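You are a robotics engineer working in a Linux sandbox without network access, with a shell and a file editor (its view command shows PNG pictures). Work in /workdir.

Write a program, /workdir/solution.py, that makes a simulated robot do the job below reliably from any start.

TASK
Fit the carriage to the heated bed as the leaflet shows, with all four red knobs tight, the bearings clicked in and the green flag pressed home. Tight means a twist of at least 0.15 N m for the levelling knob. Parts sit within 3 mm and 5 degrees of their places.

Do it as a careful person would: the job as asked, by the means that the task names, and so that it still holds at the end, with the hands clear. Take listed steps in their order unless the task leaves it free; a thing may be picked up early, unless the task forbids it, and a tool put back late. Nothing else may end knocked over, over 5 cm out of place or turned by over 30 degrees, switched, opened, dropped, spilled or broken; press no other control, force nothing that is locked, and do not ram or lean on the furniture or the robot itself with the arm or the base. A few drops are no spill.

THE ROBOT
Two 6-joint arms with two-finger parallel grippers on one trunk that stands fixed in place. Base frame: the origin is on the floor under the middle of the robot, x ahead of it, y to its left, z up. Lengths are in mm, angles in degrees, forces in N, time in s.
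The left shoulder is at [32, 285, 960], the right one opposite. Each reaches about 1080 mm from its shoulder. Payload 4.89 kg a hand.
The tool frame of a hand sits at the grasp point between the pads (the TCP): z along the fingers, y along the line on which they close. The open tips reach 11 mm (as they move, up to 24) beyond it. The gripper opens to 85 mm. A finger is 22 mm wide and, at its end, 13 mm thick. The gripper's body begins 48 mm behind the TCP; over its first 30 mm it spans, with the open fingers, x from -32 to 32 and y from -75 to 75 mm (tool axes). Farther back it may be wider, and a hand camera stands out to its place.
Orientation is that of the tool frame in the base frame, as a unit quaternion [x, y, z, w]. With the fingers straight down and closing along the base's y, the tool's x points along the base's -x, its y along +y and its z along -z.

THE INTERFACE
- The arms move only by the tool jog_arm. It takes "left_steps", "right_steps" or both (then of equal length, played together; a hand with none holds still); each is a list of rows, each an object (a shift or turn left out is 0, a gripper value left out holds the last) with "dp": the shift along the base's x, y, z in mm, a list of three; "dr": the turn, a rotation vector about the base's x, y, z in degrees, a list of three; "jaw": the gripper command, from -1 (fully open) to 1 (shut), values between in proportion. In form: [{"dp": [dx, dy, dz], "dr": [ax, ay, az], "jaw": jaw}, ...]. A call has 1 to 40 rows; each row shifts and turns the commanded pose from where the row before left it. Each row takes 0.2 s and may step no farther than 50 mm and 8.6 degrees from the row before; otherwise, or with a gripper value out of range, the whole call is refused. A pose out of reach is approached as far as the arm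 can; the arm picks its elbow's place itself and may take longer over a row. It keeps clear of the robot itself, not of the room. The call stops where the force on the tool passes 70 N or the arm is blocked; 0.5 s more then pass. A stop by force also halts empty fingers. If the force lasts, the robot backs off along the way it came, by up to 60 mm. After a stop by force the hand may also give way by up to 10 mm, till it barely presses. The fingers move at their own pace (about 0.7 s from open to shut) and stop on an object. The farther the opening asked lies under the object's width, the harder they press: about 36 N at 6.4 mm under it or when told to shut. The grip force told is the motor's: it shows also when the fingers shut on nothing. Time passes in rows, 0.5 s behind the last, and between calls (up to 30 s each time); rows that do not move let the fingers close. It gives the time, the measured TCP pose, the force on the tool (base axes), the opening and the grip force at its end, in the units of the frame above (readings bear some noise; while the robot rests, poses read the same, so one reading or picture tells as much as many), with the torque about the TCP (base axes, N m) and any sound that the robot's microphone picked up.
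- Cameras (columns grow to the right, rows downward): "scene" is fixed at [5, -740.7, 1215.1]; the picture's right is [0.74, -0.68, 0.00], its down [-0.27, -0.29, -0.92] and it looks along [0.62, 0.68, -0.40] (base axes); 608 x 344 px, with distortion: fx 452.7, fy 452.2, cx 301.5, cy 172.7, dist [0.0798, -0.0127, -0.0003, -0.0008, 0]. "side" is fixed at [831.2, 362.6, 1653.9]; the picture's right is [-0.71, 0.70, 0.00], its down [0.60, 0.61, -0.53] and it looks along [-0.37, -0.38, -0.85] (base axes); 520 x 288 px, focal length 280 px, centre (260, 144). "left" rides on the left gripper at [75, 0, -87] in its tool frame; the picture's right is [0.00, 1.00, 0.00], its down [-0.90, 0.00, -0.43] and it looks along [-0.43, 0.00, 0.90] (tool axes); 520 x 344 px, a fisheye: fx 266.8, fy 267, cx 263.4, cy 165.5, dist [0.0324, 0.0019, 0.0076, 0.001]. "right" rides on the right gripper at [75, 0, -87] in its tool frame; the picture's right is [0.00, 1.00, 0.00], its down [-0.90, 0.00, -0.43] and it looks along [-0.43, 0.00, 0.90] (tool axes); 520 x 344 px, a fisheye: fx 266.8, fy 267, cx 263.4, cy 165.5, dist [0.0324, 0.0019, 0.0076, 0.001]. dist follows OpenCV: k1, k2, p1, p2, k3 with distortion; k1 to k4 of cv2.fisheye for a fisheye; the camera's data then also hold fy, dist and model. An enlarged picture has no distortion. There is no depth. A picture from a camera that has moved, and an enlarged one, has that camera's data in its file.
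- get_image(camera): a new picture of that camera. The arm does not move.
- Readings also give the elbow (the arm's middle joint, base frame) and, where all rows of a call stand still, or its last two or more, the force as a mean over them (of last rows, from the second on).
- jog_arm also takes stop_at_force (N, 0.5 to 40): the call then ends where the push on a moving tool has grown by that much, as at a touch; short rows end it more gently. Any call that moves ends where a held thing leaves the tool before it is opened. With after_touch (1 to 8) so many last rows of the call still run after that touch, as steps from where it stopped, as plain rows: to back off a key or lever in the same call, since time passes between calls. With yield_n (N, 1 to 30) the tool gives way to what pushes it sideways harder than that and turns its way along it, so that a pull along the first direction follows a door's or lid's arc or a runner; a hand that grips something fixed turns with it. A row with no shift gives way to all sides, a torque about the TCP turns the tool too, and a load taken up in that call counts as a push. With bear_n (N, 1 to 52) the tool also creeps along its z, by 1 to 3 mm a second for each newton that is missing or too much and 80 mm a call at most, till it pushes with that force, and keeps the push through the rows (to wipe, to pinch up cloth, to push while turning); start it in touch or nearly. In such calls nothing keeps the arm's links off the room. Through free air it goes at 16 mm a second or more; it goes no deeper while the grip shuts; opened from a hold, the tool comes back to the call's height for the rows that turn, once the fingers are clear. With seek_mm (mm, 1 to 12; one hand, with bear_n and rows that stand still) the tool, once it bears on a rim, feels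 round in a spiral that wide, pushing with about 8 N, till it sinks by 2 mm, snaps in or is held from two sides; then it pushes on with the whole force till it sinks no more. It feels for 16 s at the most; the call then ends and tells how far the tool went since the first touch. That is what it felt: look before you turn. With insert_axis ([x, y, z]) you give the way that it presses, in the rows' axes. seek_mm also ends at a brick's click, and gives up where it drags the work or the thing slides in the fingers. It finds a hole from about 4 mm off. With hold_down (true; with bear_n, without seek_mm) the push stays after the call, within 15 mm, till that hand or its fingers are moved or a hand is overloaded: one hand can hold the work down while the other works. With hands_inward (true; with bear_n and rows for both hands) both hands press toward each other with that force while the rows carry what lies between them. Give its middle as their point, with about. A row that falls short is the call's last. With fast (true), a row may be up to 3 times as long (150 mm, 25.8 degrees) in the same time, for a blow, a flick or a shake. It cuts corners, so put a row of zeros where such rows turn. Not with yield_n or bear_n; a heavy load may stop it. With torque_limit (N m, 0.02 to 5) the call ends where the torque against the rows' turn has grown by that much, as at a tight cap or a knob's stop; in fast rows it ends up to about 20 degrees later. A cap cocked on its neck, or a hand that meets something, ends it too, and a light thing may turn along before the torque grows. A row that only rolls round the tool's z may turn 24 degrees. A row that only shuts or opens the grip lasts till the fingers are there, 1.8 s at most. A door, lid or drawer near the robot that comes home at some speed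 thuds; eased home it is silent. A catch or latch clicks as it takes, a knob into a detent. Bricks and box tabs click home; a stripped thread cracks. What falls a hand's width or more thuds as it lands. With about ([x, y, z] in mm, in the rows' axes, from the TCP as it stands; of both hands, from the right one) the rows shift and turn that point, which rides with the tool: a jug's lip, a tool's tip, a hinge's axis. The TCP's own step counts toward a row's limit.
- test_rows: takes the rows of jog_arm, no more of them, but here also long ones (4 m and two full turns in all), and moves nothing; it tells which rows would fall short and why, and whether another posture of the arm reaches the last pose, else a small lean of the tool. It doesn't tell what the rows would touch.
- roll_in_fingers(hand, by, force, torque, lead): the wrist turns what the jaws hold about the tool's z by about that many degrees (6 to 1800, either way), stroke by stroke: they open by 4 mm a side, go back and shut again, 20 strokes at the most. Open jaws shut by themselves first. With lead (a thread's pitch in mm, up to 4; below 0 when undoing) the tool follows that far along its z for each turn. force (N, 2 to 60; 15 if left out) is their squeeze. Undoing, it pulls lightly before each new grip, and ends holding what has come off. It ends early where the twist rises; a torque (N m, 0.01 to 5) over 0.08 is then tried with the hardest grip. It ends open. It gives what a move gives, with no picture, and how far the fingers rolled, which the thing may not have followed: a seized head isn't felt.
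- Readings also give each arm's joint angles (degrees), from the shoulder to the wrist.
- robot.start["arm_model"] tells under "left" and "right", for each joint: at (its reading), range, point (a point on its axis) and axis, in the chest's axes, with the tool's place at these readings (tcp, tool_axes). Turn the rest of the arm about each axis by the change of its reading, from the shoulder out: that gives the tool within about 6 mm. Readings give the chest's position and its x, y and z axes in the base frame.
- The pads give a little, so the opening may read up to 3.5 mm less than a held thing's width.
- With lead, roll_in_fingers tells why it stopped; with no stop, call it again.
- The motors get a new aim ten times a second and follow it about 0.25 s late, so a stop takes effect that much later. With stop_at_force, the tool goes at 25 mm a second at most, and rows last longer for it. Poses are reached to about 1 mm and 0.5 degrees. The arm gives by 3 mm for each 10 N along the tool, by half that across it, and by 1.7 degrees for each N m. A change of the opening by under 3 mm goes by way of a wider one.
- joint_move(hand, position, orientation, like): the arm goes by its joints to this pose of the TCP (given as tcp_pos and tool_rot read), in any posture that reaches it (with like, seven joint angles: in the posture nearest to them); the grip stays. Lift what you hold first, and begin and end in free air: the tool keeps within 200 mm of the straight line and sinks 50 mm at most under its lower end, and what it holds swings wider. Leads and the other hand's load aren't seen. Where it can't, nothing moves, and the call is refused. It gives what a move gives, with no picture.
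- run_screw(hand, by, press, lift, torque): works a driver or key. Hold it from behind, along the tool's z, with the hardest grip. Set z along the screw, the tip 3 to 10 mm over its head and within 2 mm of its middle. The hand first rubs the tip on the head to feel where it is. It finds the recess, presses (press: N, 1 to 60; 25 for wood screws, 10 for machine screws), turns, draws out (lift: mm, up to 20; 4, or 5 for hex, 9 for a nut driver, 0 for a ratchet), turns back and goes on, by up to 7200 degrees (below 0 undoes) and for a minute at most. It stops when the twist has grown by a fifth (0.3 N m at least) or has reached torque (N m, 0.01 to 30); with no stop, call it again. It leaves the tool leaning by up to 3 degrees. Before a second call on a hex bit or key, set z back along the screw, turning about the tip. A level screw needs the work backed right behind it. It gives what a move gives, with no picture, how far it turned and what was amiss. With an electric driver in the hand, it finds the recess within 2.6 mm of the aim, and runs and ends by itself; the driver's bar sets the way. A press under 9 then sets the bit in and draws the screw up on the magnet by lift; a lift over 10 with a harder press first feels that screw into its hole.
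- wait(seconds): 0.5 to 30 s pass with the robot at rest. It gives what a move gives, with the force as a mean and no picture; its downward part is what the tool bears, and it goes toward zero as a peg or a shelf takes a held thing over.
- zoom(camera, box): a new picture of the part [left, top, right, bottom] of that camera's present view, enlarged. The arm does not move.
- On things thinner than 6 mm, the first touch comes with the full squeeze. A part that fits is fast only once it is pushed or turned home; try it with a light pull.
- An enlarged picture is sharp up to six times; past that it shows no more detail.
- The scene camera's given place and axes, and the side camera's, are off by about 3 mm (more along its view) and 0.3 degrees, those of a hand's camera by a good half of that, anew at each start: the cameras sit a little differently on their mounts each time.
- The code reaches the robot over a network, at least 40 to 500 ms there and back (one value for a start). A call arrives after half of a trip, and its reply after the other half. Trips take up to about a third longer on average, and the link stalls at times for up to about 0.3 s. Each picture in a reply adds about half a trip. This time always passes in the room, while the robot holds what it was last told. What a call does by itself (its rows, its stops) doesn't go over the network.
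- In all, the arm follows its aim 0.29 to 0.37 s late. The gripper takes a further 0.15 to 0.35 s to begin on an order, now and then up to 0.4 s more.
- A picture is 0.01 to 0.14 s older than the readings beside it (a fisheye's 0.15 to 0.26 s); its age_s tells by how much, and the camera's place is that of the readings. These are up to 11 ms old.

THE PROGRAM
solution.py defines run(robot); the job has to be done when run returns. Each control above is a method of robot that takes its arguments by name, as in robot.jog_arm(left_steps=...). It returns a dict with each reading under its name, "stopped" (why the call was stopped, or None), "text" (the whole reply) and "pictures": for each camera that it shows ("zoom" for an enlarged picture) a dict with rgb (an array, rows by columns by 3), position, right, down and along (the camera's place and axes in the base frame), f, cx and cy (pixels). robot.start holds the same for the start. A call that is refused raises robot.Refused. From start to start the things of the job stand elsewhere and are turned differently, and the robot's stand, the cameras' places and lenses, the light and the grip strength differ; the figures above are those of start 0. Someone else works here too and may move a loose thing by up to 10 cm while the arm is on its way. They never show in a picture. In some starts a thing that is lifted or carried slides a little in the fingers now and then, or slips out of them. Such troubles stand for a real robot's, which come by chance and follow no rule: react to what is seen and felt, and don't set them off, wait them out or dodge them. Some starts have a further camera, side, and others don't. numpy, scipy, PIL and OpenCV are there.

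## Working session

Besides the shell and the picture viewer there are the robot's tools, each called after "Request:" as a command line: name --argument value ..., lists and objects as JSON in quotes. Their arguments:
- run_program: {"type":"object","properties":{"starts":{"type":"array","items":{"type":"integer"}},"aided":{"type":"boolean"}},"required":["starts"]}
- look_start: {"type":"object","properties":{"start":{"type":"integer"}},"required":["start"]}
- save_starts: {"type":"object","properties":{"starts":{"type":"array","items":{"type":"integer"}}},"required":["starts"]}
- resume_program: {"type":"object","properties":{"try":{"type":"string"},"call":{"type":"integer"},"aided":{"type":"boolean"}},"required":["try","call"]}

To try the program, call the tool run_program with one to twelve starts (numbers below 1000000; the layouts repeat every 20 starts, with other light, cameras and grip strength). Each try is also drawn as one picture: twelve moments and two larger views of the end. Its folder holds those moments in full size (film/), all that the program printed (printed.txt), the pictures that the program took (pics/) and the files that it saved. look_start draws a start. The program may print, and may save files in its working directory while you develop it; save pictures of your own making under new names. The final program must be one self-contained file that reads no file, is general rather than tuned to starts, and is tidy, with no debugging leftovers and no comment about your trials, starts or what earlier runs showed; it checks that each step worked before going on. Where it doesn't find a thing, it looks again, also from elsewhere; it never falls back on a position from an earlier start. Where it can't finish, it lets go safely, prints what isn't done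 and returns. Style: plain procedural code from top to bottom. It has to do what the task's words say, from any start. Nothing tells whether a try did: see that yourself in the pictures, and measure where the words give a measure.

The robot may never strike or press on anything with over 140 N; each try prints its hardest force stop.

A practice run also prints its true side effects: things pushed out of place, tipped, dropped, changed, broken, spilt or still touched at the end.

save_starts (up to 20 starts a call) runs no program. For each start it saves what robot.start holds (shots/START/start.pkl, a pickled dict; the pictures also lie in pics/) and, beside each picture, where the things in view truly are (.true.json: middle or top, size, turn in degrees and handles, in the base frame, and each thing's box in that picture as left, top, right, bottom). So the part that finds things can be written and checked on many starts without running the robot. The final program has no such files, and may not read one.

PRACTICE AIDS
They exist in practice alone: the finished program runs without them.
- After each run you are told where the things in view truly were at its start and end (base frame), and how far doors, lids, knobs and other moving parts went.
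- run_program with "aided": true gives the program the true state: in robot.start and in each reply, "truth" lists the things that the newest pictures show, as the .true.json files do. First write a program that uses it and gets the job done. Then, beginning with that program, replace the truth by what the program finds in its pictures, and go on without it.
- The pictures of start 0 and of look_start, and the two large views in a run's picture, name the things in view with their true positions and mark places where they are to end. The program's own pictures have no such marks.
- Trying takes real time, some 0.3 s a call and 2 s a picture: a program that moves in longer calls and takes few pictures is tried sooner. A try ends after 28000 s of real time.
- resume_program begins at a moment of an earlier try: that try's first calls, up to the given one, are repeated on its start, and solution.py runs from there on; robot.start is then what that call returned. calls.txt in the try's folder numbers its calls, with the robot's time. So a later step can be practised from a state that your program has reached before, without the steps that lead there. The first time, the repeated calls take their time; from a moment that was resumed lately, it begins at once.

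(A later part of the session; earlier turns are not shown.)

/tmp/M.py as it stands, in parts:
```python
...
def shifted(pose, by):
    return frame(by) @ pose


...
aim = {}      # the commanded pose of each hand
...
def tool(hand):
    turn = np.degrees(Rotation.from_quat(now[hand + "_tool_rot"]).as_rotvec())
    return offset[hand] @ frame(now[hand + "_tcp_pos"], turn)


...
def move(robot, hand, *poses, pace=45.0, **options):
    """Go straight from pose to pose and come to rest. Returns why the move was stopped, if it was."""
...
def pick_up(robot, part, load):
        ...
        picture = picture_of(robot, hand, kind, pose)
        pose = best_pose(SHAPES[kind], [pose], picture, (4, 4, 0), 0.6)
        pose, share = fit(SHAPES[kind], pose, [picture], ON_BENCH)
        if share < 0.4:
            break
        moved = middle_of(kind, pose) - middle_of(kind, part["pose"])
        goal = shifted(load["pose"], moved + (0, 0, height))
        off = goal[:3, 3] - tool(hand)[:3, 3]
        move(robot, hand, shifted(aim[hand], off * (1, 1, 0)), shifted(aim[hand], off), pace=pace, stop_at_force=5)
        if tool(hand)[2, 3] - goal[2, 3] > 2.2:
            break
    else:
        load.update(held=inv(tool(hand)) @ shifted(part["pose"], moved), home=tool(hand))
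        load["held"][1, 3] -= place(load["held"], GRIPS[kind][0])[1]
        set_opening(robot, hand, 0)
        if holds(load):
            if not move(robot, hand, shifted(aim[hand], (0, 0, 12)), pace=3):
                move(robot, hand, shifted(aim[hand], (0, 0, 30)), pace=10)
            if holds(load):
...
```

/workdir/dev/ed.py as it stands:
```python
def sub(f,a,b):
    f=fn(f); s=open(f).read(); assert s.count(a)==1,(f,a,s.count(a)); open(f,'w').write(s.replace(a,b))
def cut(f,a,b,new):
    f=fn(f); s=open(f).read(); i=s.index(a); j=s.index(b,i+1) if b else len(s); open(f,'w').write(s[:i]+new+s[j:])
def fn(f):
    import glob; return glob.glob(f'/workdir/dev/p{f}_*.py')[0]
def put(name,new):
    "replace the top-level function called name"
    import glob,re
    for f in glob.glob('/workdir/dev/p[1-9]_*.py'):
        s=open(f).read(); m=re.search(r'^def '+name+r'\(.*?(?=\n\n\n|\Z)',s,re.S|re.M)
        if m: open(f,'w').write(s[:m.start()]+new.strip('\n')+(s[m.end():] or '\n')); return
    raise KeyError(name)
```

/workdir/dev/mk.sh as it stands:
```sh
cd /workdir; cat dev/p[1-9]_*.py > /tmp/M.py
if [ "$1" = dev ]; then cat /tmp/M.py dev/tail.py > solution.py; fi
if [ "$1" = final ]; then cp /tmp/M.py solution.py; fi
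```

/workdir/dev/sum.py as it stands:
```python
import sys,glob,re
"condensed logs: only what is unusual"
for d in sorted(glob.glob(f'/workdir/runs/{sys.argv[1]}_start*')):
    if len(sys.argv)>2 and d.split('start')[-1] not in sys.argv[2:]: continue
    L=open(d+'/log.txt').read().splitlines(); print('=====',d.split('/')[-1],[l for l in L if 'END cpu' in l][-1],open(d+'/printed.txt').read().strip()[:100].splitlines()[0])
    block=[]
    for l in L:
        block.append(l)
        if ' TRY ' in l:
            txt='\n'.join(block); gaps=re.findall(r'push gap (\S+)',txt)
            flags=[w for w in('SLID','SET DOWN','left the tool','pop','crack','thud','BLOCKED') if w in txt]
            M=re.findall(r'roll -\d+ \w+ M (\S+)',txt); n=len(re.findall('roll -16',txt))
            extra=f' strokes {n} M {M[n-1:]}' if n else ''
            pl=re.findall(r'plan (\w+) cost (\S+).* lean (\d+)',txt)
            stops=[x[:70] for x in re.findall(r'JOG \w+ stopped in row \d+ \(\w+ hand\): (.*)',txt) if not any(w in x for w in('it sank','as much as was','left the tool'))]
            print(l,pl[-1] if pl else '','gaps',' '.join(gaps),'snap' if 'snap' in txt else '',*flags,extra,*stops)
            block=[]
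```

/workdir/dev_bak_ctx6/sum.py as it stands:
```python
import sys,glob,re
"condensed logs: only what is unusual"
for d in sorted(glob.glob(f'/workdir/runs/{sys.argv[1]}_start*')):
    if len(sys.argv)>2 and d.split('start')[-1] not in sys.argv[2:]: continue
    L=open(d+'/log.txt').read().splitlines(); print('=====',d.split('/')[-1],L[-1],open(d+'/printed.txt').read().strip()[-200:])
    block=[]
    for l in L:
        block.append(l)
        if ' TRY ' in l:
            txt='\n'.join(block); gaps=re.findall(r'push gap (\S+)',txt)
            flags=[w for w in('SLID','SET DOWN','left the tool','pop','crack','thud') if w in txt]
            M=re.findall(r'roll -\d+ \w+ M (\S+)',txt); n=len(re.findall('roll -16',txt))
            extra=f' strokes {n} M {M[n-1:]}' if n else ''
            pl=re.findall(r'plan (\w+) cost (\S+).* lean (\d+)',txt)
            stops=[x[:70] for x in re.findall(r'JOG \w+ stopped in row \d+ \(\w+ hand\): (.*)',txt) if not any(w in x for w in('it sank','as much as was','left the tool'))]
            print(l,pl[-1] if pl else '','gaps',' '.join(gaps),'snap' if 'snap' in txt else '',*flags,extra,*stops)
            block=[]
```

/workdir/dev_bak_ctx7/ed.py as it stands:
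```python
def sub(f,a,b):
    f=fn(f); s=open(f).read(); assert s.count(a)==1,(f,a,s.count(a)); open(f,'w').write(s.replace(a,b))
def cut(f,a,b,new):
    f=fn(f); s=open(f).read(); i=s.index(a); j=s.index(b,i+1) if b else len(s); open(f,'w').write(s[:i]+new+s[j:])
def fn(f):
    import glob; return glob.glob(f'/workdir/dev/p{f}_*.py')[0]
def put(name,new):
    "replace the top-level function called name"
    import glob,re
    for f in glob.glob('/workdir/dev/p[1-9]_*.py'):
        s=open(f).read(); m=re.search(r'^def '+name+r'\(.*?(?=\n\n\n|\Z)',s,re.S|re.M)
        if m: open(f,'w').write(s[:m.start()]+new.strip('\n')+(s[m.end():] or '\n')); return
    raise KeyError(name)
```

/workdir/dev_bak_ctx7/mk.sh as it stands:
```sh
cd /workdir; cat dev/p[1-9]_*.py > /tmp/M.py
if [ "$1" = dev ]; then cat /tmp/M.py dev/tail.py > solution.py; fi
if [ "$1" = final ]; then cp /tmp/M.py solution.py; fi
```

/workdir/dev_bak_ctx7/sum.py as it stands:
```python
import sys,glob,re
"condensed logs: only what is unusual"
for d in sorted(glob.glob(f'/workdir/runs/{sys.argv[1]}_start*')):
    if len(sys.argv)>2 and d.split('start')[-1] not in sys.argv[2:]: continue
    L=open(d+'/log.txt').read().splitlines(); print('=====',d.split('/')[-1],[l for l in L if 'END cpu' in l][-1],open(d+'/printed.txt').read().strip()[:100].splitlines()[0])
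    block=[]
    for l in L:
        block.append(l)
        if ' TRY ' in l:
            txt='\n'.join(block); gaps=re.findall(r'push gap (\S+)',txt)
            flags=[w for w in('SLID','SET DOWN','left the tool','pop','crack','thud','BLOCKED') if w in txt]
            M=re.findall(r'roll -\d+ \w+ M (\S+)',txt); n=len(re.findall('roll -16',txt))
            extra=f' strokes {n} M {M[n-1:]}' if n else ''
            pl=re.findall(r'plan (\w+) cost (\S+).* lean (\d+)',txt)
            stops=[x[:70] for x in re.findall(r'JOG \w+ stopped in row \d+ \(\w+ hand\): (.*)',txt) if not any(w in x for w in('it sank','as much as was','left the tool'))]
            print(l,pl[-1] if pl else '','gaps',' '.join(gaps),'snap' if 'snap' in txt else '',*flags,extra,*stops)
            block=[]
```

```bash
cd /workdir; for a in "164 181" "167 142" "167 280" "179 270" "163 731"; do set -- $a; echo "== $a"; grep -B6 -A4 "^$2 TRY" runs/031_start$1/log.txt | cut -c1-210; done; grep -n -E "^(16[5-7][0-9])" runs/031_start167/calls.txt | head -3; awk '{print}' runs/031_start167/calls.txt | sed -n 1,5p | cut -c1-200
```

```text
== 164 181
150   base #26 0.99 [-0.2,0.3,-0.0][-0.0,0.0,0.0]
165   push gap -0.2 xy [0.4,0.4] F [-0.25, -0.15, 0.07] clicks 0
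171     seen_on_seat #27 share 0.98 col 0.91
171   seated strain relief [0.7,0.6,0.0]
171 TRY strain relief ok
181   locate short spacer #29 sc 0.62 False [426.8,-254.7,747.1][-0.0,0.0,0.0] top 754.1 cpu 0
181 TRY short spacer FAILED
185   stock #30 cpu 2 [('ca', 0.69), ('kn', 0.73), ('kn', 0.73), ('kn', 0.64), ('kn', 0.47), ('lo', 0.79), ('lo', 0.78), ('lo', 0.76), ('fl', 0.35), ('sh', 0.62), ('be', 0.31), ('be', 0.3), ('be', 0.28)]
193   locate short spacer #32 sc 0.62 True [384.0,-294.1,747.1][-0.0,-0.0,4.7] top 754.1 cpu 1
193   plan right cost 4.1 w 16 open 27 lean 0 at [384.0,-294.1,766.7] cpu 0
198     pick_up #33 share 0.86 col 1.00
== 167 142
119   stock #19 cpu 2 
124   stock #20 cpu 2 
132   locate strain relief #22 sc 0.69 True [672.2,-218.4,740.1][-0.0,-0.0,6.4] top 756.1 cpu 1
132   plan right cost 4.9 w 14 open 25 lean 0 at [683.4,-211.1,773.0] cpu 0
137     pick_up #23 share 0.99 col 1.00
142   pick False open 24.9
142 TRY strain relief FAILED
147   stock #24 cpu 1 [('ca', 0.73), ('kn', 0.69), ('kn', 0.61), ('kn', 0.55), ('kn', 0.53), ('st', 0.67), ('lo', 0.7), ('lo', 0.68), ('lo', 0.67), ('fl', 0.53), ('sh', 0.36), ('be', 0.54), ('be', 0.42), ('be',
154   locate strain relief #26 sc 0.67 True [672.2,-218.6,740.1][-0.0,0.0,6.5] top 756.1 cpu 1
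154   plan right cost 6.3 w 14 open 25 lean 10 at [687.3,-210.9,774.5] cpu 0
160     pick_up #27 share 0.96 col 1.00
== 167 280
253 TRY short spacer ok
267   locate long spacer #39 sc 0.70 True [488.2,-66.2,749.1][-0.0,-0.0,0.0] top 758.1 cpu 1
267   plan left cost 2.0 w 16 open 27 lean 0 at [488.2,-66.2,767.2] cpu 0
274     pick_up #40 share 0.89 col 1.00
278     pick_up #41 share 0.09 col 0.00
280   pick False open 27.2
280 TRY long spacer FAILED
286   stock #42 cpu 1 [('ca', 0.73), ('kn', 0.71), ('kn', 0.63), ('kn', 0.61), ('kn', 0.53), ('lo', 0.77), ('lo', 0.75), ('lo', 0.73), ('fl', 0.53), ('be', 0.54), ('be', 0.42), ('be', 0.39)]
294   locate long spacer #44 sc 0.75 True [542.3,-87.9,749.1][-0.0,-0.0,0.0] top 758.1 cpu 1
294   plan left cost 1.6 w 16 open 27 lean 0 at [542.3,-87.9,767.2] cpu 0
301     pick_up #45 share 0.88 col 1.00
== 179 270
250 TRY short spacer ok
260   locate long spacer #38 sc 0.75 True [412.9,-214.1,749.5][0.0,-0.0,0.0] top 758.5 cpu 1
260   plan right cost 2.5 w 16 open 27 lean 0 at [412.9,-214.1,767.6] cpu 0
265     pick_up #39 share 0.89 col 1.00
268     pick_up #40 share 0.00 col 0.00
270   pick False open 26.7
270 TRY long spacer FAILED
275   stock #41 cpu 2 [('ca', 0.71), ('kn', 0.78), ('kn', 0.67), ('kn', 0.59), ('kn', 0.41), ('lo', 0.77), ('lo', 0.76), ('lo', 0.74), ('fl', 0.46), ('be', 0.51), ('be', 0.39), ('be', 0.38)]
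282   locate long spacer #43 sc 0.77 True [442.4,-271.7,749.5][0.0,-0.0,0.0] top 758.5 cpu 1
282   plan right cost 1.8 w 16 open 27 lean 0 at [442.4,-271.7,767.6] cpu 0
289     pick_up #44 share 0.91 col 1.00
== 163 731
712   tighten True
712 TRY knob ok
722   locate knob #70 sc 0.59 True [252.5,-212.8,745.9][-0.0,-0.0,3.0] top 751.4 cpu 1
722   plan right cost 4.2 w 40 open 51 lean 10 at [254.8,-210.0,766.7] cpu 0
729     pick_up #71 share 0.00 col 0.00
731   pick False open 51.3
731 TRY knob FAILED
737   stock #72 cpu 1 [('kn', 0.64), ('kn', 0.57), ('kn', 0.57), ('fl', 0.41), ('be', 0.38), ('be', 0.23), ('be', 0.22)]
744   locate knob #74 sc 0.57 True [306.7,-161.7,745.9][0.0,0.0,1.6] top 751.4 cpu 1
744   plan right cost 2.8 w 40 open 51 lean 0 at [306.7,-161.7,765.1] cpu 0
752     pick_up #75 share 0.99 col 1.00
1 4.0 s jog_arm
2 7.6 s jog_arm
3 7.7 s zoom
4 12.8 s jog_arm
5 12.9 s zoom
```

```bash
cd /workdir; PYTHONPATH=dev python3 - <<'E'
from ed import *
sub(6,'''        move(robot, hand, shifted(aim[hand], off * (1, 1, 0)), shifted(aim[hand], off), pace=pace, stop_at_force=5)
        if tool(hand)[2, 3] - goal[2, 3] > 2.2:
''','''        way = [shifted(aim[hand], off * (1, 1, 0)), shifted(aim[hand], off)]
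        if move(robot, hand, *way, pace=pace, stop_at_force=5) and tool(hand)[2, 3] - goal[2, 3] > 2.2:
''')
E
sh dev/mk.sh dev; python3 -c "import ast;ast.parse(open('solution.py').read())"; awk 'length>120' /tmp/M.py; tail -2 /tmp/o1.txt
```

```text
== strain relief
27 [0.906, 0.905]
```

Request:
run_program --starts '[169,170,171,172,173,174,176,178,187,197,199,208]'

```text
start 169: the program ran to its end; ended at 1815 s after 841 calls; force stops 0; side effects: none; picture: runs/032_start169/film.png
truly, at the start (base frame, mm): strain relief middle [624.0, -106.0, 748.0], turned 178.0 degrees; short spacer middle [619.0, -24.0, 747.0], turned 67.0 degrees; long spacer middle [355.0, -73.0, 749.0], turned 98.0 degrees; long spacer middle [319.0, 84.0, 749.0], turned 99.0 degrees; long spacer middle [532.0, -69.0, 749.0], turned 79.0 degrees; bed carriage middle [428.0, 335.0, 751.0], turned -87.0 degrees; linear bearing middle [503.0, 215.0, 747.0], turned -3.0 degrees; linear bearing middle [662.0, 59.0, 747.0], turned 100.0 degrees; linear bearing middle [560.0, 272.0, 747.0], turned 116.0 degrees; levelling knob middle [523.0, -172.0, 745.0], turned 158.0 degrees; levelling knob middle [623.0, -163.0, 745.0], turned -53.0 degrees; levelling knob middle [449.0, -111.0, 745.0], turned -162.0 degrees; levelling knob middle [353.0, -164.0, 745.0], turned 177.0 degrees; end stop flag middle [692.0, -40.0, 758.0], turned 88.0 degrees; bed leaflet middle [794.0, 195.0, 873.0], turned -90.0 degrees; bearing rest middle [620.0, 175.0, 749.0], turned -90.0 degrees
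truly, at the end (base frame, mm): strain relief middle [524.0, 139.0, 754.0], turned -90.0 degrees; short spacer middle [523.0, 148.0, 757.0], turned -172.0 degrees; long spacer middle [367.0, 147.0, 755.0], turned 8.0 degrees; long spacer middle [524.0, -8.0, 755.0], turned 82.0 degrees; long spacer middle [367.0, -8.0, 755.0], turned -40.0 degrees; bed carriage middle [445.0, 70.0, 775.0], turned -90.0 degrees; linear bearing middle [411.0, 70.0, 778.0], turned -90.0 degrees; linear bearing middle [479.0, 39.0, 778.0], turned 90.0 degrees; linear bearing middle [479.0, 103.0, 777.0], turned 90.0 degrees; levelling knob middle [523.0, -8.0, 773.0], turned 122.0 degrees; levelling knob middle [367.0, 148.0, 773.0], turned -75.0 degrees; levelling knob middle [523.0, 148.0, 773.0], turned 134.0 degrees; levelling knob middle [367.0, -8.0, 773.0], turned -6.0 degrees; end stop flag middle [423.0, 120.0, 787.0], turned 90.0 degrees; double gear middle [375.0, 580.0, 749.0], turned -59.0 degrees; gear spacer middle [355.0, 505.0, 753.0], turned 90.0 degrees
All parts are fitted.

start 170: the program ran to its end; ended at 1768 s after 796 calls; force stops 0; side effects: none; picture: runs/032_start170/film.png
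truly, at the start (base frame, mm): strain relief middle [599.0, -157.0, 748.0], turned 84.0 degrees; short spacer middle [514.0, -152.0, 747.0], turned -22.0 degrees; long spacer middle [496.0, -187.0, 749.0], turned 90.0 degrees; long spacer middle [456.0, -174.0, 749.0], turned -140.0 degrees; long spacer middle [519.0, -117.0, 749.0], turned -100.0 degrees; bed carriage middle [446.0, 289.0, 751.0], turned -101.0 degrees; linear bearing middle [579.0, 83.0, 747.0], turned -57.0 degrees; linear bearing middle [598.0, -79.0, 747.0], turned 136.0 degrees; linear bearing middle [709.0, 291.0, 747.0], turned 166.0 degrees; levelling knob middle [371.0, -275.0, 745.0], turned -111.0 degrees; levelling knob middle [344.0, -186.0, 745.0], turned -49.0 degrees; levelling knob middle [584.0, -260.0, 745.0], turned -81.0 degrees; levelling knob middle [453.0, -289.0, 745.0], turned 58.0 degrees; end stop flag middle [638.0, -186.0, 758.0], turned 28.0 degrees; bearing rest middle [620.0, 125.0, 749.0], turned -90.0 degrees; heated bed middle [445.0, 20.0, 761.0], turned -90.0 degrees
truly, at the end (base frame, mm): strain relief middle [524.0, 88.0, 754.0], turned -90.0 degrees; short spacer middle [522.0, 97.0, 757.0], turned -149.0 degrees; long spacer middle [366.0, 97.0, 755.0], turned -119.0 degrees; long spacer middle [367.0, -58.0, 755.0], turned -169.0 degrees; long spacer middle [522.0, -59.0, 755.0], turned -128.0 degrees; bed carriage middle [444.0, 20.0, 775.0], turned -90.0 degrees; linear bearing middle [478.0, -13.0, 778.0], turned -90.0 degrees; linear bearing middle [479.0, 51.0, 777.0], turned 90.0 degrees; linear bearing middle [410.0, 20.0, 778.0], turned 89.0 degrees; levelling knob middle [367.0, -58.0, 773.0], turned -130.0 degrees; levelling knob middle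 [523.0, 98.0, 773.0], turned -83.0 degrees; levelling knob middle [367.0, 98.0, 773.0], turned -124.0 degrees; levelling knob middle [523.0, -58.0, 773.0], turned 31.0 degrees; end stop flag middle [423.0, 70.0, 787.0], turned 90.0 degrees; double gear middle [375.0, 530.0, 749.0], turned -59.0 degrees; gear train base middle [410.0, 730.0, 779.0], turned -90.0 degrees
All parts are fitted.

start 171: the program ran to its end; ended at 1726 s after 793 calls; force stops 0; side effects: none; picture: runs/032_start171/film.png
truly, at the start (base frame, mm): strain relief middle [500.0, -162.0, 748.0], turned 8.0 degrees; short spacer middle [562.0, -197.0, 747.0], turned 7.0 degrees; long spacer middle [409.0, -130.0, 749.0], turned -59.0 degrees; long spacer middle [305.0, -106.0, 749.0], turned 139.0 degrees; long spacer middle [617.0, -171.0, 749.0], turned 117.0 degrees; bed carriage middle [408.0, 266.0, 751.0], turned 174.0 degrees; linear bearing middle [538.0, 378.0, 747.0], turned -88.0 degrees; linear bearing middle [592.0, 319.0, 747.0], turned -41.0 degrees; linear bearing middle [541.0, 222.0, 747.0], turned -87.0 degrees; levelling knob middle [491.0, -225.0, 745.0], turned 117.0 degrees; levelling knob middle [356.0, -261.0, 745.0], turned 75.0 degrees; levelling knob middle [706.0, -192.0, 745.0], turned -71.0 degrees; levelling knob middle [427.0, -196.0, 745.0], turned -91.0 degrees; end stop flag middle [575.0, 165.0, 758.0], turned -78.0 degrees; bed leaflet middle [769.0, 102.0, 873.0], turned -88.0 degrees; bearing rest middle [620.0, 125.0, 749.0], turned -90.0 degrees
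truly, at the end (base frame, mm): strain relief middle [524.0, 90.0, 754.0], turned -90.0 degrees; short spacer middle [523.0, 99.0, 757.0], turned 100.0 degrees; long spacer middle [522.0, -58.0, 755.0], turned -158.0 degrees; long spacer middle [367.0, -58.0, 755.0], turned -164.0 degrees; long spacer middle [367.0, 99.0, 755.0], turned 144.0 degrees; bed carriage middle [444.0, 20.0, 775.0], turned -90.0 degrees; linear bearing middle [410.0, 20.0, 778.0], turned 90.0 degrees; linear bearing middle [478.0, 52.0, 777.0], turned -90.0 degrees; linear bearing middle [478.0, -12.0, 778.0], turned -90.0 degrees; levelling knob middle [367.0, -57.0, 773.0], turned 78.0 degrees; levelling knob middle [523.0, -57.0, 773.0], turned 177.0 degrees; levelling knob middle [367.0, 99.0, 773.0], turned -120.0 degrees; levelling knob middle [523.0, 99.0, 773.0], turned -136.0 degrees; end stop flag middle [423.0, 70.0, 787.0], turned -90.0 degrees; double gear middle [375.0, 530.0, 749.0], turned -59.0 degrees; gear train base middle [410.0, 730.0, 779.0], turned -90.0 degrees
All parts are fitted.

start 172: the program ran to its end; ended at 1803 s after 819 calls; force stops 0; side effects: none; picture: runs/032_start172/film.png
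truly, at the start (base frame, mm): strain relief middle [601.0, -184.0, 748.0], turned -9.0 degrees; short spacer middle [576.0, -243.0, 747.0], turned -142.0 degrees; long spacer middle [529.0, -190.0, 749.0], turned -42.0 degrees; long spacer middle [653.0, -135.0, 749.0], turned -137.0 degrees; long spacer middle [373.0, -296.0, 749.0], turned -36.0 degrees; bed carriage middle [471.0, 243.0, 751.0], turned -4.0 degrees; linear bearing middle [719.0, 8.0, 747.0], turned -127.0 degrees; linear bearing middle [607.0, 152.0, 747.0], turned -161.0 degrees; linear bearing middle [385.0, -193.0, 747.0], turned -60.0 degrees; levelling knob middle [450.0, -242.0, 745.0], turned 138.0 degrees; levelling knob middle [390.0, -352.0, 745.0], turned -47.0 degrees; levelling knob middle [709.0, -288.0, 745.0], turned -113.0 degrees; levelling knob middle [614.0, -324.0, 745.0], turned -65.0 degrees; end stop flag middle [355.0, -12.0, 758.0], turned -170.0 degrees; bearing rest middle [670.0, 75.0, 749.0], turned -90.0 degrees; heated bed middle [495.0, -30.0, 761.0], turned -90.0 degrees
truly, at the end (base frame, mm): strain relief middle [574.0, 40.0, 754.0], turned -90.0 degrees; short spacer middle [573.0, 48.0, 757.0], turned 143.0 degrees; long spacer middle [572.0, -107.0, 755.0], turned -81.0 degrees; long spacer middle [416.0, -108.0, 755.0], turned -143.0 degrees; long spacer middle [416.0, 49.0, 755.0], turned 126.0 degrees; bed carriage middle [494.0, -30.0, 775.0], turned -90.0 degrees; linear bearing middle [460.0, -30.0, 778.0], turned 91.0 degrees; linear bearing middle [528.0, 2.0, 777.0], turned 90.0 degrees; linear bearing middle [528.0, -62.0, 778.0], turned 90.0 degrees; levelling knob middle [573.0, 49.0, 773.0], turned 132.0 degrees; levelling knob middle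 [417.0, 49.0, 773.0], turned -43.0 degrees; levelling knob middle [573.0, -107.0, 773.0], turned -119.0 degrees; levelling knob middle [417.0, -107.0, 773.0], turned -67.0 degrees; end stop flag middle [472.0, 20.0, 787.0], turned -90.0 degrees; gear train base middle [460.0, 680.0, 779.0], turned -90.0 degrees; double gear middle [425.0, 480.0, 749.0], turned -59.0 degrees
All parts are fitted.

start 173: the program ran to its end; ended at 1771 s after 842 calls; force stops 0; side effects: none; picture: runs/032_start173/film.png
truly, at the start (base frame, mm): strain relief middle [737.0, -133.0, 748.0], turned -57.0 degrees; short spacer middle [718.0, -31.0, 747.0], turned 81.0 degrees; long spacer middle [658.0, -34.0, 749.0], turned 86.0 degrees; long spacer middle [420.0, -135.0, 749.0], turned -37.0 degrees; long spacer middle [392.0, -92.0, 749.0], turned -152.0 degrees; bed carriage middle [476.0, 343.0, 751.0], turned -4.0 degrees; linear bearing middle [656.0, 4.0, 748.0], turned -18.0 degrees; linear bearing middle [632.0, 391.0, 747.0], turned 48.0 degrees; linear bearing middle [479.0, 204.0, 747.0], turned 169.0 degrees; levelling knob middle [488.0, -227.0, 745.0], turned 25.0 degrees; levelling knob middle [460.0, -79.0, 745.0], turned -129.0 degrees; levelling knob middle [650.0, -142.0, 745.0], turned 16.0 degrees; levelling knob middle [576.0, -132.0, 745.0], turned 54.0 degrees; end stop flag middle [609.0, 235.0, 758.0], turned -82.0 degrees; bearing rest middle [670.0, 175.0, 749.0], turned -90.0 degrees; heated bed middle [495.0, 70.0, 761.0], turned -90.0 degrees
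truly, at the end (base frame, mm): strain relief middle [574.0, 139.0, 754.0], turned -91.0 degrees; short spacer middle [572.0, 148.0, 757.0], turned 27.0 degrees; long spacer middle [416.0, -8.0, 755.0], turned 25.0 degrees; long spacer middle [417.0, 149.0, 755.0], turned -21.0 degrees; long spacer middle [572.0, -8.0, 755.0], turned -142.0 degrees; bed carriage middle [494.0, 70.0, 775.0], turned -90.0 degrees; linear bearing middle [528.0, 102.0, 777.0], turned -90.0 degrees; linear bearing middle [460.0, 70.0, 778.0], turned -90.0 degrees; linear bearing middle [528.0, 38.0, 778.0], turned 90.0 degrees; levelling knob middle [417.0, 148.0, 773.0], turned 47.0 degrees; levelling knob middle [573.0, 148.0, 773.0], turned 169.0 degrees; levelling knob middle [572.0, -8.0, 773.0], turned -31.0 degrees; levelling knob middle [416.0, -8.0, 773.0], turned -127.0 degrees; end stop flag middle [472.0, 120.0, 787.0], turned -90.0 degrees; double gear middle [425.0, 580.0, 749.0], turned -59.0 degrees; gear spacer middle [405.0, 505.0, 753.0], turned 90.0 degrees
All parts are fitted.

start 174: the program ran to its end; ended at 1766 s after 803 calls; force stops 0; side effects: none; picture: runs/032_start174/film.png
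truly, at the start (base frame, mm): strain relief middle [446.0, -263.0, 748.0], turned -152.0 degrees; short spacer middle [263.0, -60.0, 747.0], turned -54.0 degrees; long spacer middle [487.0, 154.0, 749.0], turned -83.0 degrees; long spacer middle [531.0, -107.0, 749.0], turned -75.0 degrees; long spacer middle [367.0, -113.0, 749.0], turned -150.0 degrees; bed carriage middle [389.0, 289.0, 751.0], turned 77.0 degrees; linear bearing middle [648.0, -50.0, 748.0], turned -134.0 degrees; linear bearing middle [635.0, 112.0, 748.0], turned 97.0 degrees; linear bearing middle [518.0, 41.0, 748.0], turned -134.0 degrees; levelling knob middle [351.0, -207.0, 745.0], turned 25.0 degrees; levelling knob middle [541.0, -195.0, 745.0], turned -149.0 degrees; levelling knob middle [452.0, -140.0, 745.0], turned -173.0 degrees; levelling knob middle [384.0, -273.0, 745.0], turned 175.0 degrees; end stop flag middle [357.0, -154.0, 758.0], turned 75.0 degrees; bed leaflet middle [781.0, 33.0, 873.0], turned -79.0 degrees; bearing rest middle [570.0, 125.0, 749.0], turned -90.0 degrees
truly, at the end (base frame, mm): strain relief middle [474.0, 89.0, 754.0], turned -90.0 degrees; short spacer middle [473.0, 97.0, 757.0], turned -103.0 degrees; long spacer middle [317.0, -59.0, 755.0], turned -34.0 degrees; long spacer middle [317.0, 98.0, 755.0], turned -128.0 degrees; long spacer middle [473.0, -58.0, 755.0], turned -165.0 degrees; bed carriage middle [394.0, 20.0, 775.0], turned -90.0 degrees; linear bearing middle [429.0, 52.0, 777.0], turned -90.0 degrees; linear bearing middle [360.0, 20.0, 778.0], turned 90.0 degrees; linear bearing middle [428.0, -12.0, 778.0], turned 90.0 degrees; levelling knob middle [317.0, -58.0, 773.0], turned -16.0 degrees; levelling knob middle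 [473.0, -58.0, 773.0], turned -178.0 degrees; levelling knob middle [473.0, 98.0, 773.0], turned 139.0 degrees; levelling knob middle [317.0, 98.0, 773.0], turned 178.0 degrees; end stop flag middle [373.0, 70.0, 787.0], turned -90.0 degrees; double gear middle [325.0, 530.0, 749.0], turned -59.0 degrees; gear train base middle [360.0, 730.0, 779.0], turned -90.0 degrees
All parts are fitted.

start 176: the program ran to its end; ended at 1747 s after 859 calls; force stops 0; side effects: none; picture: runs/032_start176/film.png
truly, at the start (base frame, mm): strain relief middle [538.0, -249.0, 748.0], turned 138.0 degrees; short spacer middle [454.0, -272.0, 747.0], turned 76.0 degrees; long spacer middle [521.0, -11.0, 749.0], turned -60.0 degrees; long spacer middle [329.0, -124.0, 749.0], turned -107.0 degrees; long spacer middle [261.0, -182.0, 749.0], turned 152.0 degrees; bed carriage middle [373.0, 248.0, 751.0], turned -86.0 degrees; linear bearing middle [619.0, 180.0, 747.0], turned -120.0 degrees; linear bearing middle [504.0, 299.0, 747.0], turned -123.0 degrees; linear bearing middle [434.0, -121.0, 747.0], turned -179.0 degrees; levelling knob middle [421.0, -209.0, 745.0], turned -116.0 degrees; levelling knob middle [293.0, -297.0, 745.0], turned 16.0 degrees; levelling knob middle [347.0, -212.0, 745.0], turned 2.0 degrees; levelling knob middle [608.0, -109.0, 745.0], turned 83.0 degrees; end stop flag middle [489.0, -136.0, 758.0], turned -146.0 degrees; bearing rest middle [570.0, 125.0, 749.0], turned -90.0 degrees; bed leaflet middle [771.0, 54.0, 873.0], turned -88.0 degrees
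truly, at the end (base frame, mm): strain relief middle [474.0, 89.0, 754.0], turned -91.0 degrees; short spacer middle [473.0, 98.0, 757.0], turned 2.0 degrees; long spacer middle [473.0, -58.0, 755.0], turned -100.0 degrees; long spacer middle [316.0, -58.0, 755.0], turned -128.0 degrees; long spacer middle [317.0, 98.0, 755.0], turned 140.0 degrees; bed carriage middle [395.0, 20.0, 775.0], turned -90.0 degrees; linear bearing middle [429.0, 52.0, 777.0], turned 90.0 degrees; linear bearing middle [361.0, 20.0, 778.0], turned 90.0 degrees; linear bearing middle [429.0, -12.0, 778.0], turned -89.0 degrees; levelling knob middle [473.0, 98.0, 773.0], turned 77.0 degrees; levelling knob middle [317.0, 98.0, 773.0], turned 12.0 degrees; levelling knob middle [317.0, -58.0, 773.0], turned -9.0 degrees; levelling knob middle [473.0, -58.0, 773.0], turned 3.0 degrees; end stop flag middle [374.0, 70.0, 787.0], turned -90.0 degrees; double gear middle [325.0, 530.0, 749.0], turned -59.0 degrees; gear train base middle [360.0, 730.0, 779.0], turned -90.0 degrees
All parts are fitted.

start 178: the program ran to its end; ended at 1823 s after 779 calls; force stops 0; side effects: none; picture: runs/032_start178/film.png
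truly, at the start (base frame, mm): strain relief middle [499.0, -148.0, 748.0], turned -80.0 degrees; short spacer middle [576.0, -124.0, 747.0], turned 113.0 degrees; long spacer middle [564.0, -8.0, 749.0], turned -44.0 degrees; long spacer middle [565.0, 45.0, 749.0], turned 25.0 degrees; long spacer middle [527.0, 44.0, 749.0], turned -40.0 degrees; bed carriage middle [366.0, 291.0, 751.0], turned -167.0 degrees; linear bearing middle [516.0, 225.0, 747.0], turned -92.0 degrees; linear bearing middle [718.0, 238.0, 748.0], turned -116.0 degrees; linear bearing middle [544.0, 165.0, 747.0], turned -128.0 degrees; levelling knob middle [389.0, -176.0, 745.0], turned -30.0 degrees; levelling knob middle [388.0, -246.0, 745.0], turned -119.0 degrees; levelling knob middle [278.0, -227.0, 745.0], turned -139.0 degrees; levelling knob middle [626.0, -287.0, 745.0], turned -8.0 degrees; end stop flag middle [321.0, -163.0, 758.0], turned -170.0 degrees; bearing rest middle [629.0, 121.0, 749.0], turned -92.0 degrees; heated bed middle [395.0, 20.0, 761.0], turned -90.0 degrees
truly, at the end (base frame, mm): strain relief middle [474.0, 89.0, 754.0], turned -90.0 degrees; short spacer middle [473.0, 97.0, 757.0], turned -163.0 degrees; long spacer middle [316.0, -59.0, 755.0], turned 62.0 degrees; long spacer middle [316.0, 97.0, 755.0], turned 48.0 degrees; long spacer middle [472.0, -58.0, 755.0], turned -83.0 degrees; bed carriage middle [395.0, 20.0, 775.0], turned -90.0 degrees; linear bearing middle [429.0, 52.0, 777.0], turned -90.0 degrees; linear bearing middle [361.0, 20.0, 778.0], turned -90.0 degrees; linear bearing middle [429.0, -12.0, 778.0], turned 90.0 degrees; levelling knob middle [472.0, 98.0, 773.0], turned -57.0 degrees; levelling knob middle [316.0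, -58.0, 773.0], turned -143.0 degrees; levelling knob middle [472.0, -58.0, 773.0], turned -113.0 degrees; levelling knob middle [316.0, 98.0, 773.0], turned 80.0 degrees; end stop flag middle [373.0, 70.0, 787.0], turned -90.0 degrees; double gear middle [325.0, 530.0, 749.0], turned -59.0 degrees; gear train base middle [360.0, 730.0, 779.0], turned -90.0 degrees
All parts are fitted.

start 187: the program ran to its end; ended at 1907 s after 847 calls; force stops 0; side effects: none; picture: runs/032_start187/film.png
truly, at the start (base frame, mm): strain relief middle [672.0, -218.0, 748.0], turned 7.0 degrees; short spacer middle [478.0, -228.0, 747.0], turned -123.0 degrees; long spacer middle [488.0, -66.0, 749.0], turned -11.0 degrees; long spacer middle [517.0, -132.0, 749.0], turned 93.0 degrees; long spacer middle [582.0, -50.0, 749.0], turned 69.0 degrees; bed carriage middle [424.0, 328.0, 751.0], turned 45.0 degrees; linear bearing middle [666.0, 260.0, 747.0], turned 125.0 degrees; linear bearing middle [584.0, 270.0, 747.0], turned 107.0 degrees; linear bearing middle [579.0, 159.0, 750.0], turned 140.0 degrees; levelling knob middle [458.0, -132.0, 745.0], turned -45.0 degrees; levelling knob middle [355.0, -192.0, 745.0], turned 139.0 degrees; levelling knob middle [672.0, -162.0, 745.0], turned -108.0 degrees; levelling knob middle [655.0, -12.0, 745.0], turned -91.0 degrees; end stop flag middle [632.0, 163.0, 764.0], turned -172.0 degrees; bearing rest middle [620.0, 175.0, 749.0], turned -90.0 degrees; heated bed middle [445.0, 70.0, 761.0], turned -90.0 degrees
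truly, at the end (base frame, mm): strain relief middle [523.0, 139.0, 754.0], turned -89.0 degrees; short spacer middle [522.0, 148.0, 757.0], turned -23.0 degrees; long spacer middle [523.0, -8.0, 755.0], turned 8.0 degrees; long spacer middle [367.0, 147.0, 755.0], turned 117.0 degrees; long spacer middle [366.0, -8.0, 755.0], turned 86.0 degrees; bed carriage middle [445.0, 70.0, 775.0], turned -90.0 degrees; linear bearing middle [479.0, 102.0, 777.0], turned 91.0 degrees; linear bearing middle [411.0, 70.0, 778.0], turned 90.0 degrees; linear bearing middle [479.0, 38.0, 778.0], turned 90.0 degrees; levelling knob middle [523.0, 148.0, 773.0], turned 161.0 degrees; levelling knob middle [523.0, -8.0, 773.0], turned 117.0 degrees; levelling knob middle [367.0, 148.0, 773.0], turned 131.0 degrees; levelling knob middle [367.0, -8.0, 773.0], turned 173.0 degrees; end stop flag middle [423.0, 120.0, 787.0], turned 90.0 degrees; double gear middle [375.0, 580.0, 749.0], turned -59.0 degrees; gear spacer middle [355.0, 505.0, 753.0], turned 90.0 degrees
All parts are fitted.

start 197: the program ran to its end; ended at 1951 s after 879 calls; force stops 0; side effects: none; picture: runs/032_start197/film.png
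truly, at the start (base frame, mm): strain relief middle [557.0, -129.0, 748.0], turned -3.0 degrees; short spacer middle [386.0, -149.0, 747.0], turned 0.0 degrees; long spacer middle [433.0, -146.0, 749.0], turned 165.0 degrees; long spacer middle [486.0, -150.0, 749.0], turned -122.0 degrees; long spacer middle [682.0, -277.0, 749.0], turned 10.0 degrees; bed carriage middle [473.0, 282.0, 751.0], turned -103.0 degrees; linear bearing middle [718.0, 68.0, 751.0], turned 163.0 degrees; linear bearing middle [625.0, 338.0, 747.0], turned 18.0 degrees; linear bearing middle [677.0, -170.0, 747.0], turned -161.0 degrees; levelling knob middle [551.0, -225.0, 745.0], turned 171.0 degrees; levelling knob middle [398.0, -201.0, 745.0], turned -93.0 degrees; levelling knob middle [695.0, -106.0, 745.0], turned 133.0 degrees; levelling knob middle [528.0, -301.0, 745.0], turned 54.0 degrees; end stop flag middle [744.0, 236.0, 758.0], turned 11.0 degrees; heated bed middle [495.0, 20.0, 761.0], turned -90.0 degrees; bearing rest middle [676.0, 95.0, 749.0], turned -85.0 degrees
truly, at the end (base frame, mm): strain relief middle [574.0, 89.0, 754.0], turned -90.0 degrees; short spacer middle [573.0, 98.0, 757.0], turned 95.0 degrees; long spacer middle [416.0, -58.0, 755.0], turned -91.0 degrees; long spacer middle [572.0, -58.0, 755.0], turned -39.0 degrees; long spacer middle [417.0, 98.0, 755.0], turned 110.0 degrees; bed carriage middle [495.0, 21.0, 775.0], turned -90.0 degrees; linear bearing middle [529.0, -11.0, 778.0], turned 90.0 degrees; linear bearing middle [461.0, 21.0, 778.0], turned -90.0 degrees; linear bearing middle [529.0, 53.0, 777.0], turned -90.0 degrees; levelling knob middle [573.0, -58.0, 773.0], turned 147.0 degrees; levelling knob middle [417.0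, -58.0, 773.0], turned -122.0 degrees; levelling knob middle [573.0, 98.0, 773.0], turned 175.0 degrees; levelling knob middle [417.0, 98.0, 773.0], turned 32.0 degrees; end stop flag middle [473.0, 71.0, 787.0], turned -90.0 degrees; double gear middle [425.0, 530.0, 749.0], turned -59.0 degrees; gear train base middle [460.0, 730.0, 779.0], turned -90.0 degrees
All parts are fitted.

start 199: the program ran to its end; ended at 92 s after 34 calls; force stops 0; side effects: none; picture: runs/032_start199/film.png
truly, at the start (base frame, mm): strain relief middle [588.0, -325.0, 748.0], turned -74.0 degrees; short spacer middle [374.0, -265.0, 747.0], turned 179.0 degrees; long spacer middle [413.0, -214.0, 749.0], turned -32.0 degrees; long spacer middle [618.0, -155.0, 749.0], turned -24.0 degrees; long spacer middle [611.0, -249.0, 749.0], turned 54.0 degrees; bed carriage middle [380.0, 157.0, 751.0], turned -1.0 degrees; linear bearing middle [579.0, -164.0, 753.0], turned -76.0 degrees; linear bearing middle [559.0, -38.0, 755.0], turned -89.0 degrees; linear bearing middle [555.0, 119.0, 747.0], turned -165.0 degrees; levelling knob middle [359.0, -366.0, 745.0], turned -57.0 degrees; levelling knob middle [288.0, -347.0, 745.0], turned 141.0 degrees; levelling knob middle [506.0, -301.0, 745.0], turned 48.0 degrees; levelling knob middle [307.0, -261.0, 745.0], turned 82.0 degrees; end stop flag middle [268.0, -19.0, 758.0], turned -155.0 degrees; heated bed middle [395.0, -80.0, 761.0], turned -90.0 degrees; bearing rest middle [560.0, -66.0, 749.0], turned -89.0 degrees
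truly, at the end (base frame, mm): strain relief middle [588.0, -325.0, 748.0], turned -74.0 degrees; short spacer middle [374.0, -265.0, 747.0], turned 179.0 degrees; long spacer middle [413.0, -214.0, 749.0], turned -32.0 degrees; long spacer middle [618.0, -155.0, 749.0], turned -24.0 degrees; long spacer middle [611.0, -249.0, 749.0], turned 54.0 degrees; bed carriage middle [380.0, 157.0, 751.0], turned -1.0 degrees; linear bearing middle [579.0, -164.0, 753.0], turned -76.0 degrees; linear bearing middle [559.0, -38.0, 755.0], turned -89.0 degrees; linear bearing middle [555.0, 119.0, 747.0], turned -165.0 degrees; levelling knob middle [359.0, -366.0, 745.0], turned -57.0 degrees; levelling knob middle [288.0, -347.0, 745.0], turned 141.0 degrees; levelling knob middle [506.0, -301.0, 745.0], turned 48.0 degrees; levelling knob middle [307.0, -261.0, 745.0], turned 82.0 degrees; end stop flag middle [268.0, -19.0, 758.0], turned -155.0 degrees; gear train base middle [360.0, 630.0, 779.0], turned -90.0 degrees; bridge pillar middle [488.0, 580.0, 764.0], turned 90.0 degrees
Not done: the heated bed could not be measured. Still to be fitted: strain relief, short spacer, long spacer, long spacer, long spacer, carriage, knob, knob, knob, knob, bearing, bearing, bearing, flag.

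start 208: the program ran to its end; ended at 1767 s after 888 calls; force stops 0; side effects: none; picture: runs/032_start208/film.png
truly, at the start (base frame, mm): strain relief middle [562.0, -161.0, 748.0], turned 76.0 degrees; short spacer middle [441.0, -109.0, 747.0], turned 22.0 degrees; long spacer middle [486.0, -162.0, 749.0], turned 3.0 degrees; long spacer middle [542.0, -93.0, 749.0], turned 42.0 degrees; long spacer middle [609.0, -70.0, 749.0], turned -143.0 degrees; bed carriage middle [740.0, 264.0, 751.0], turned 31.0 degrees; linear bearing middle [708.0, -6.0, 754.0], turned -44.0 degrees; linear bearing middle [944.0, 125.0, 747.0], turned -143.0 degrees; linear bearing middle [801.0, 123.0, 747.0], turned -136.0 degrees; levelling knob middle [400.0, -63.0, 745.0], turned -123.0 degrees; levelling knob middle [442.0, -223.0, 745.0], turned 75.0 degrees; levelling knob middle [470.0, -18.0, 745.0], turned 69.0 degrees; levelling knob middle [350.0, 4.0, 745.0], turned 144.0 degrees; end stop flag middle [525.0, -122.0, 758.0], turned 52.0 degrees; heated bed middle [576.0, 88.0, 761.0], turned -135.0 degrees; bed leaflet middle [852.0, -175.0, 873.0], turned -147.0 degrees
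truly, at the end (base frame, mm): strain relief middle [681.0, 81.0, 754.0], turned -136.0 degrees; short spacer middle [686.0, 88.0, 757.0], turned 34.0 degrees; long spacer middle [576.0, 199.0, 755.0], turned 95.0 degrees; long spacer middle [466.0, 89.0, 755.0], turned 139.0 degrees; long spacer middle [576.0, -22.0, 755.0], turned -123.0 degrees; bed carriage middle [575.0, 89.0, 775.0], turned -135.0 degrees; linear bearing middle [577.0, 42.0, 778.0], turned 45.0 degrees; linear bearing middle [551.0, 113.0, 778.0], turned -135.0 degrees; linear bearing middle [622.0, 87.0, 777.0], turned -135.0 degrees; levelling knob middle [466.0, 88.0, 773.0], turned -133.0 degrees; levelling knob middle [576.0, 199.0, 773.0], turned -30.0 degrees; levelling knob middle [686.0, 89.0, 773.0], turned 23.0 degrees; levelling knob middle [576.0, -22.0, 773.0], turned 110.0 degrees; end stop flag middle [595.0, 139.0, 787.0], turned -136.0 degrees
All parts are fitted.
```

```bash
cd /workdir; cat runs/032_start199/log.txt | cut -c1-200; python3 dev/sum.py 032 | grep -E "=====|FAILED|SLID|SET DOWN|left the tool|pop|crack|thud|BLOCKED" | cut -c1-190; python3 dev/show.py /tmp/a.png 5 270 032_start199 0 1 2 3 4 5 6 7 8 9 10 11 12 13
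```

```text
64 calibrate right False [-2.2,1.4,3.4][0.0,-0.0,0.0] [0.36,0.56,0.15,-0.05,-0.03,-0.18]
85 calibrate right False [-1.4,2.1,4.7][0.0,0.0,0.1] [0.34,0.54,0.14,-0.03,-0.03,-0.1]
92 END cpu 4 clicks 0
===== 032_start169 1815 END cpu 75 clicks 4 All parts are fitted.
504 TRY knob FAILED ('right', '0.9', '0') gaps   
782 TRY knob FAILED ('right', '0.8', '0') gaps   left the tool 
===== 032_start170 1768 END cpu 61 clicks 4 All parts are fitted.
===== 032_start171 1726 END cpu 59 clicks 4 All parts are fitted.
===== 032_start172 1803 END cpu 71 clicks 4 All parts are fitted.
1636 TRY bearing FAILED ('left', '9.0', '8') gaps   
===== 032_start173 1770 END cpu 75 clicks 4 All parts are fitted.
===== 032_start174 1766 END cpu 79 clicks 4 All parts are fitted.
210 TRY short spacer FAILED  gaps   
===== 032_start176 1747 END cpu 66 clicks 4 All parts are fitted.
1672 TRY bearing ok ('left', '4.8', '0') gaps 0.7 -0.2 snap pop 
===== 032_start178 1823 END cpu 67 clicks 4 All parts are fitted.
1745 TRY bearing ok ('right', '19.8', '20') gaps -0.5 -0.2 snap SLID 
===== 032_start187 1907 END cpu 105 clicks 4 All parts are fitted.
196 TRY short spacer FAILED  gaps   
218 TRY short spacer FAILED  gaps   
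237 TRY short spacer FAILED  gaps   
254 TRY short spacer FAILED  gaps   
270 TRY short spacer FAILED  gaps   
285 TRY short spacer FAILED  gaps   
===== 032_start197 1951 END cpu 71 clicks 4 All parts are fitted.
478 TRY carriage FAILED ('left', '0.7', '0') gaps   left the tool 
778 TRY knob ok ('right', '1.4', '0') gaps -1.5  SLID  strokes 8 M ['-0.31']
813 TRY knob FAILED ('right', '0.9', '0') gaps   left the tool 
1378 TRY knob FAILED ('right', '1.0', '0') gaps   left the tool 
1721 TRY bearing ok ('left', '6.0', '0') gaps 4.0 1.2 1.0 snap pop 
1873 TRY bearing ok ('left', '4.5', '0') gaps 0.2 0.9 snap pop 
===== 032_start199 92 END cpu 4 clicks 0 Not done: the heated bed could not be measured. Still to be fitted: strain relief, short spacer, lon
===== 032_start208 1767 END cpu 80 clicks 4 All parts are fitted.
1689 TRY bearing ok ('left', '8.9', '10') gaps 2.8 1.2 0.1 snap pop 
```

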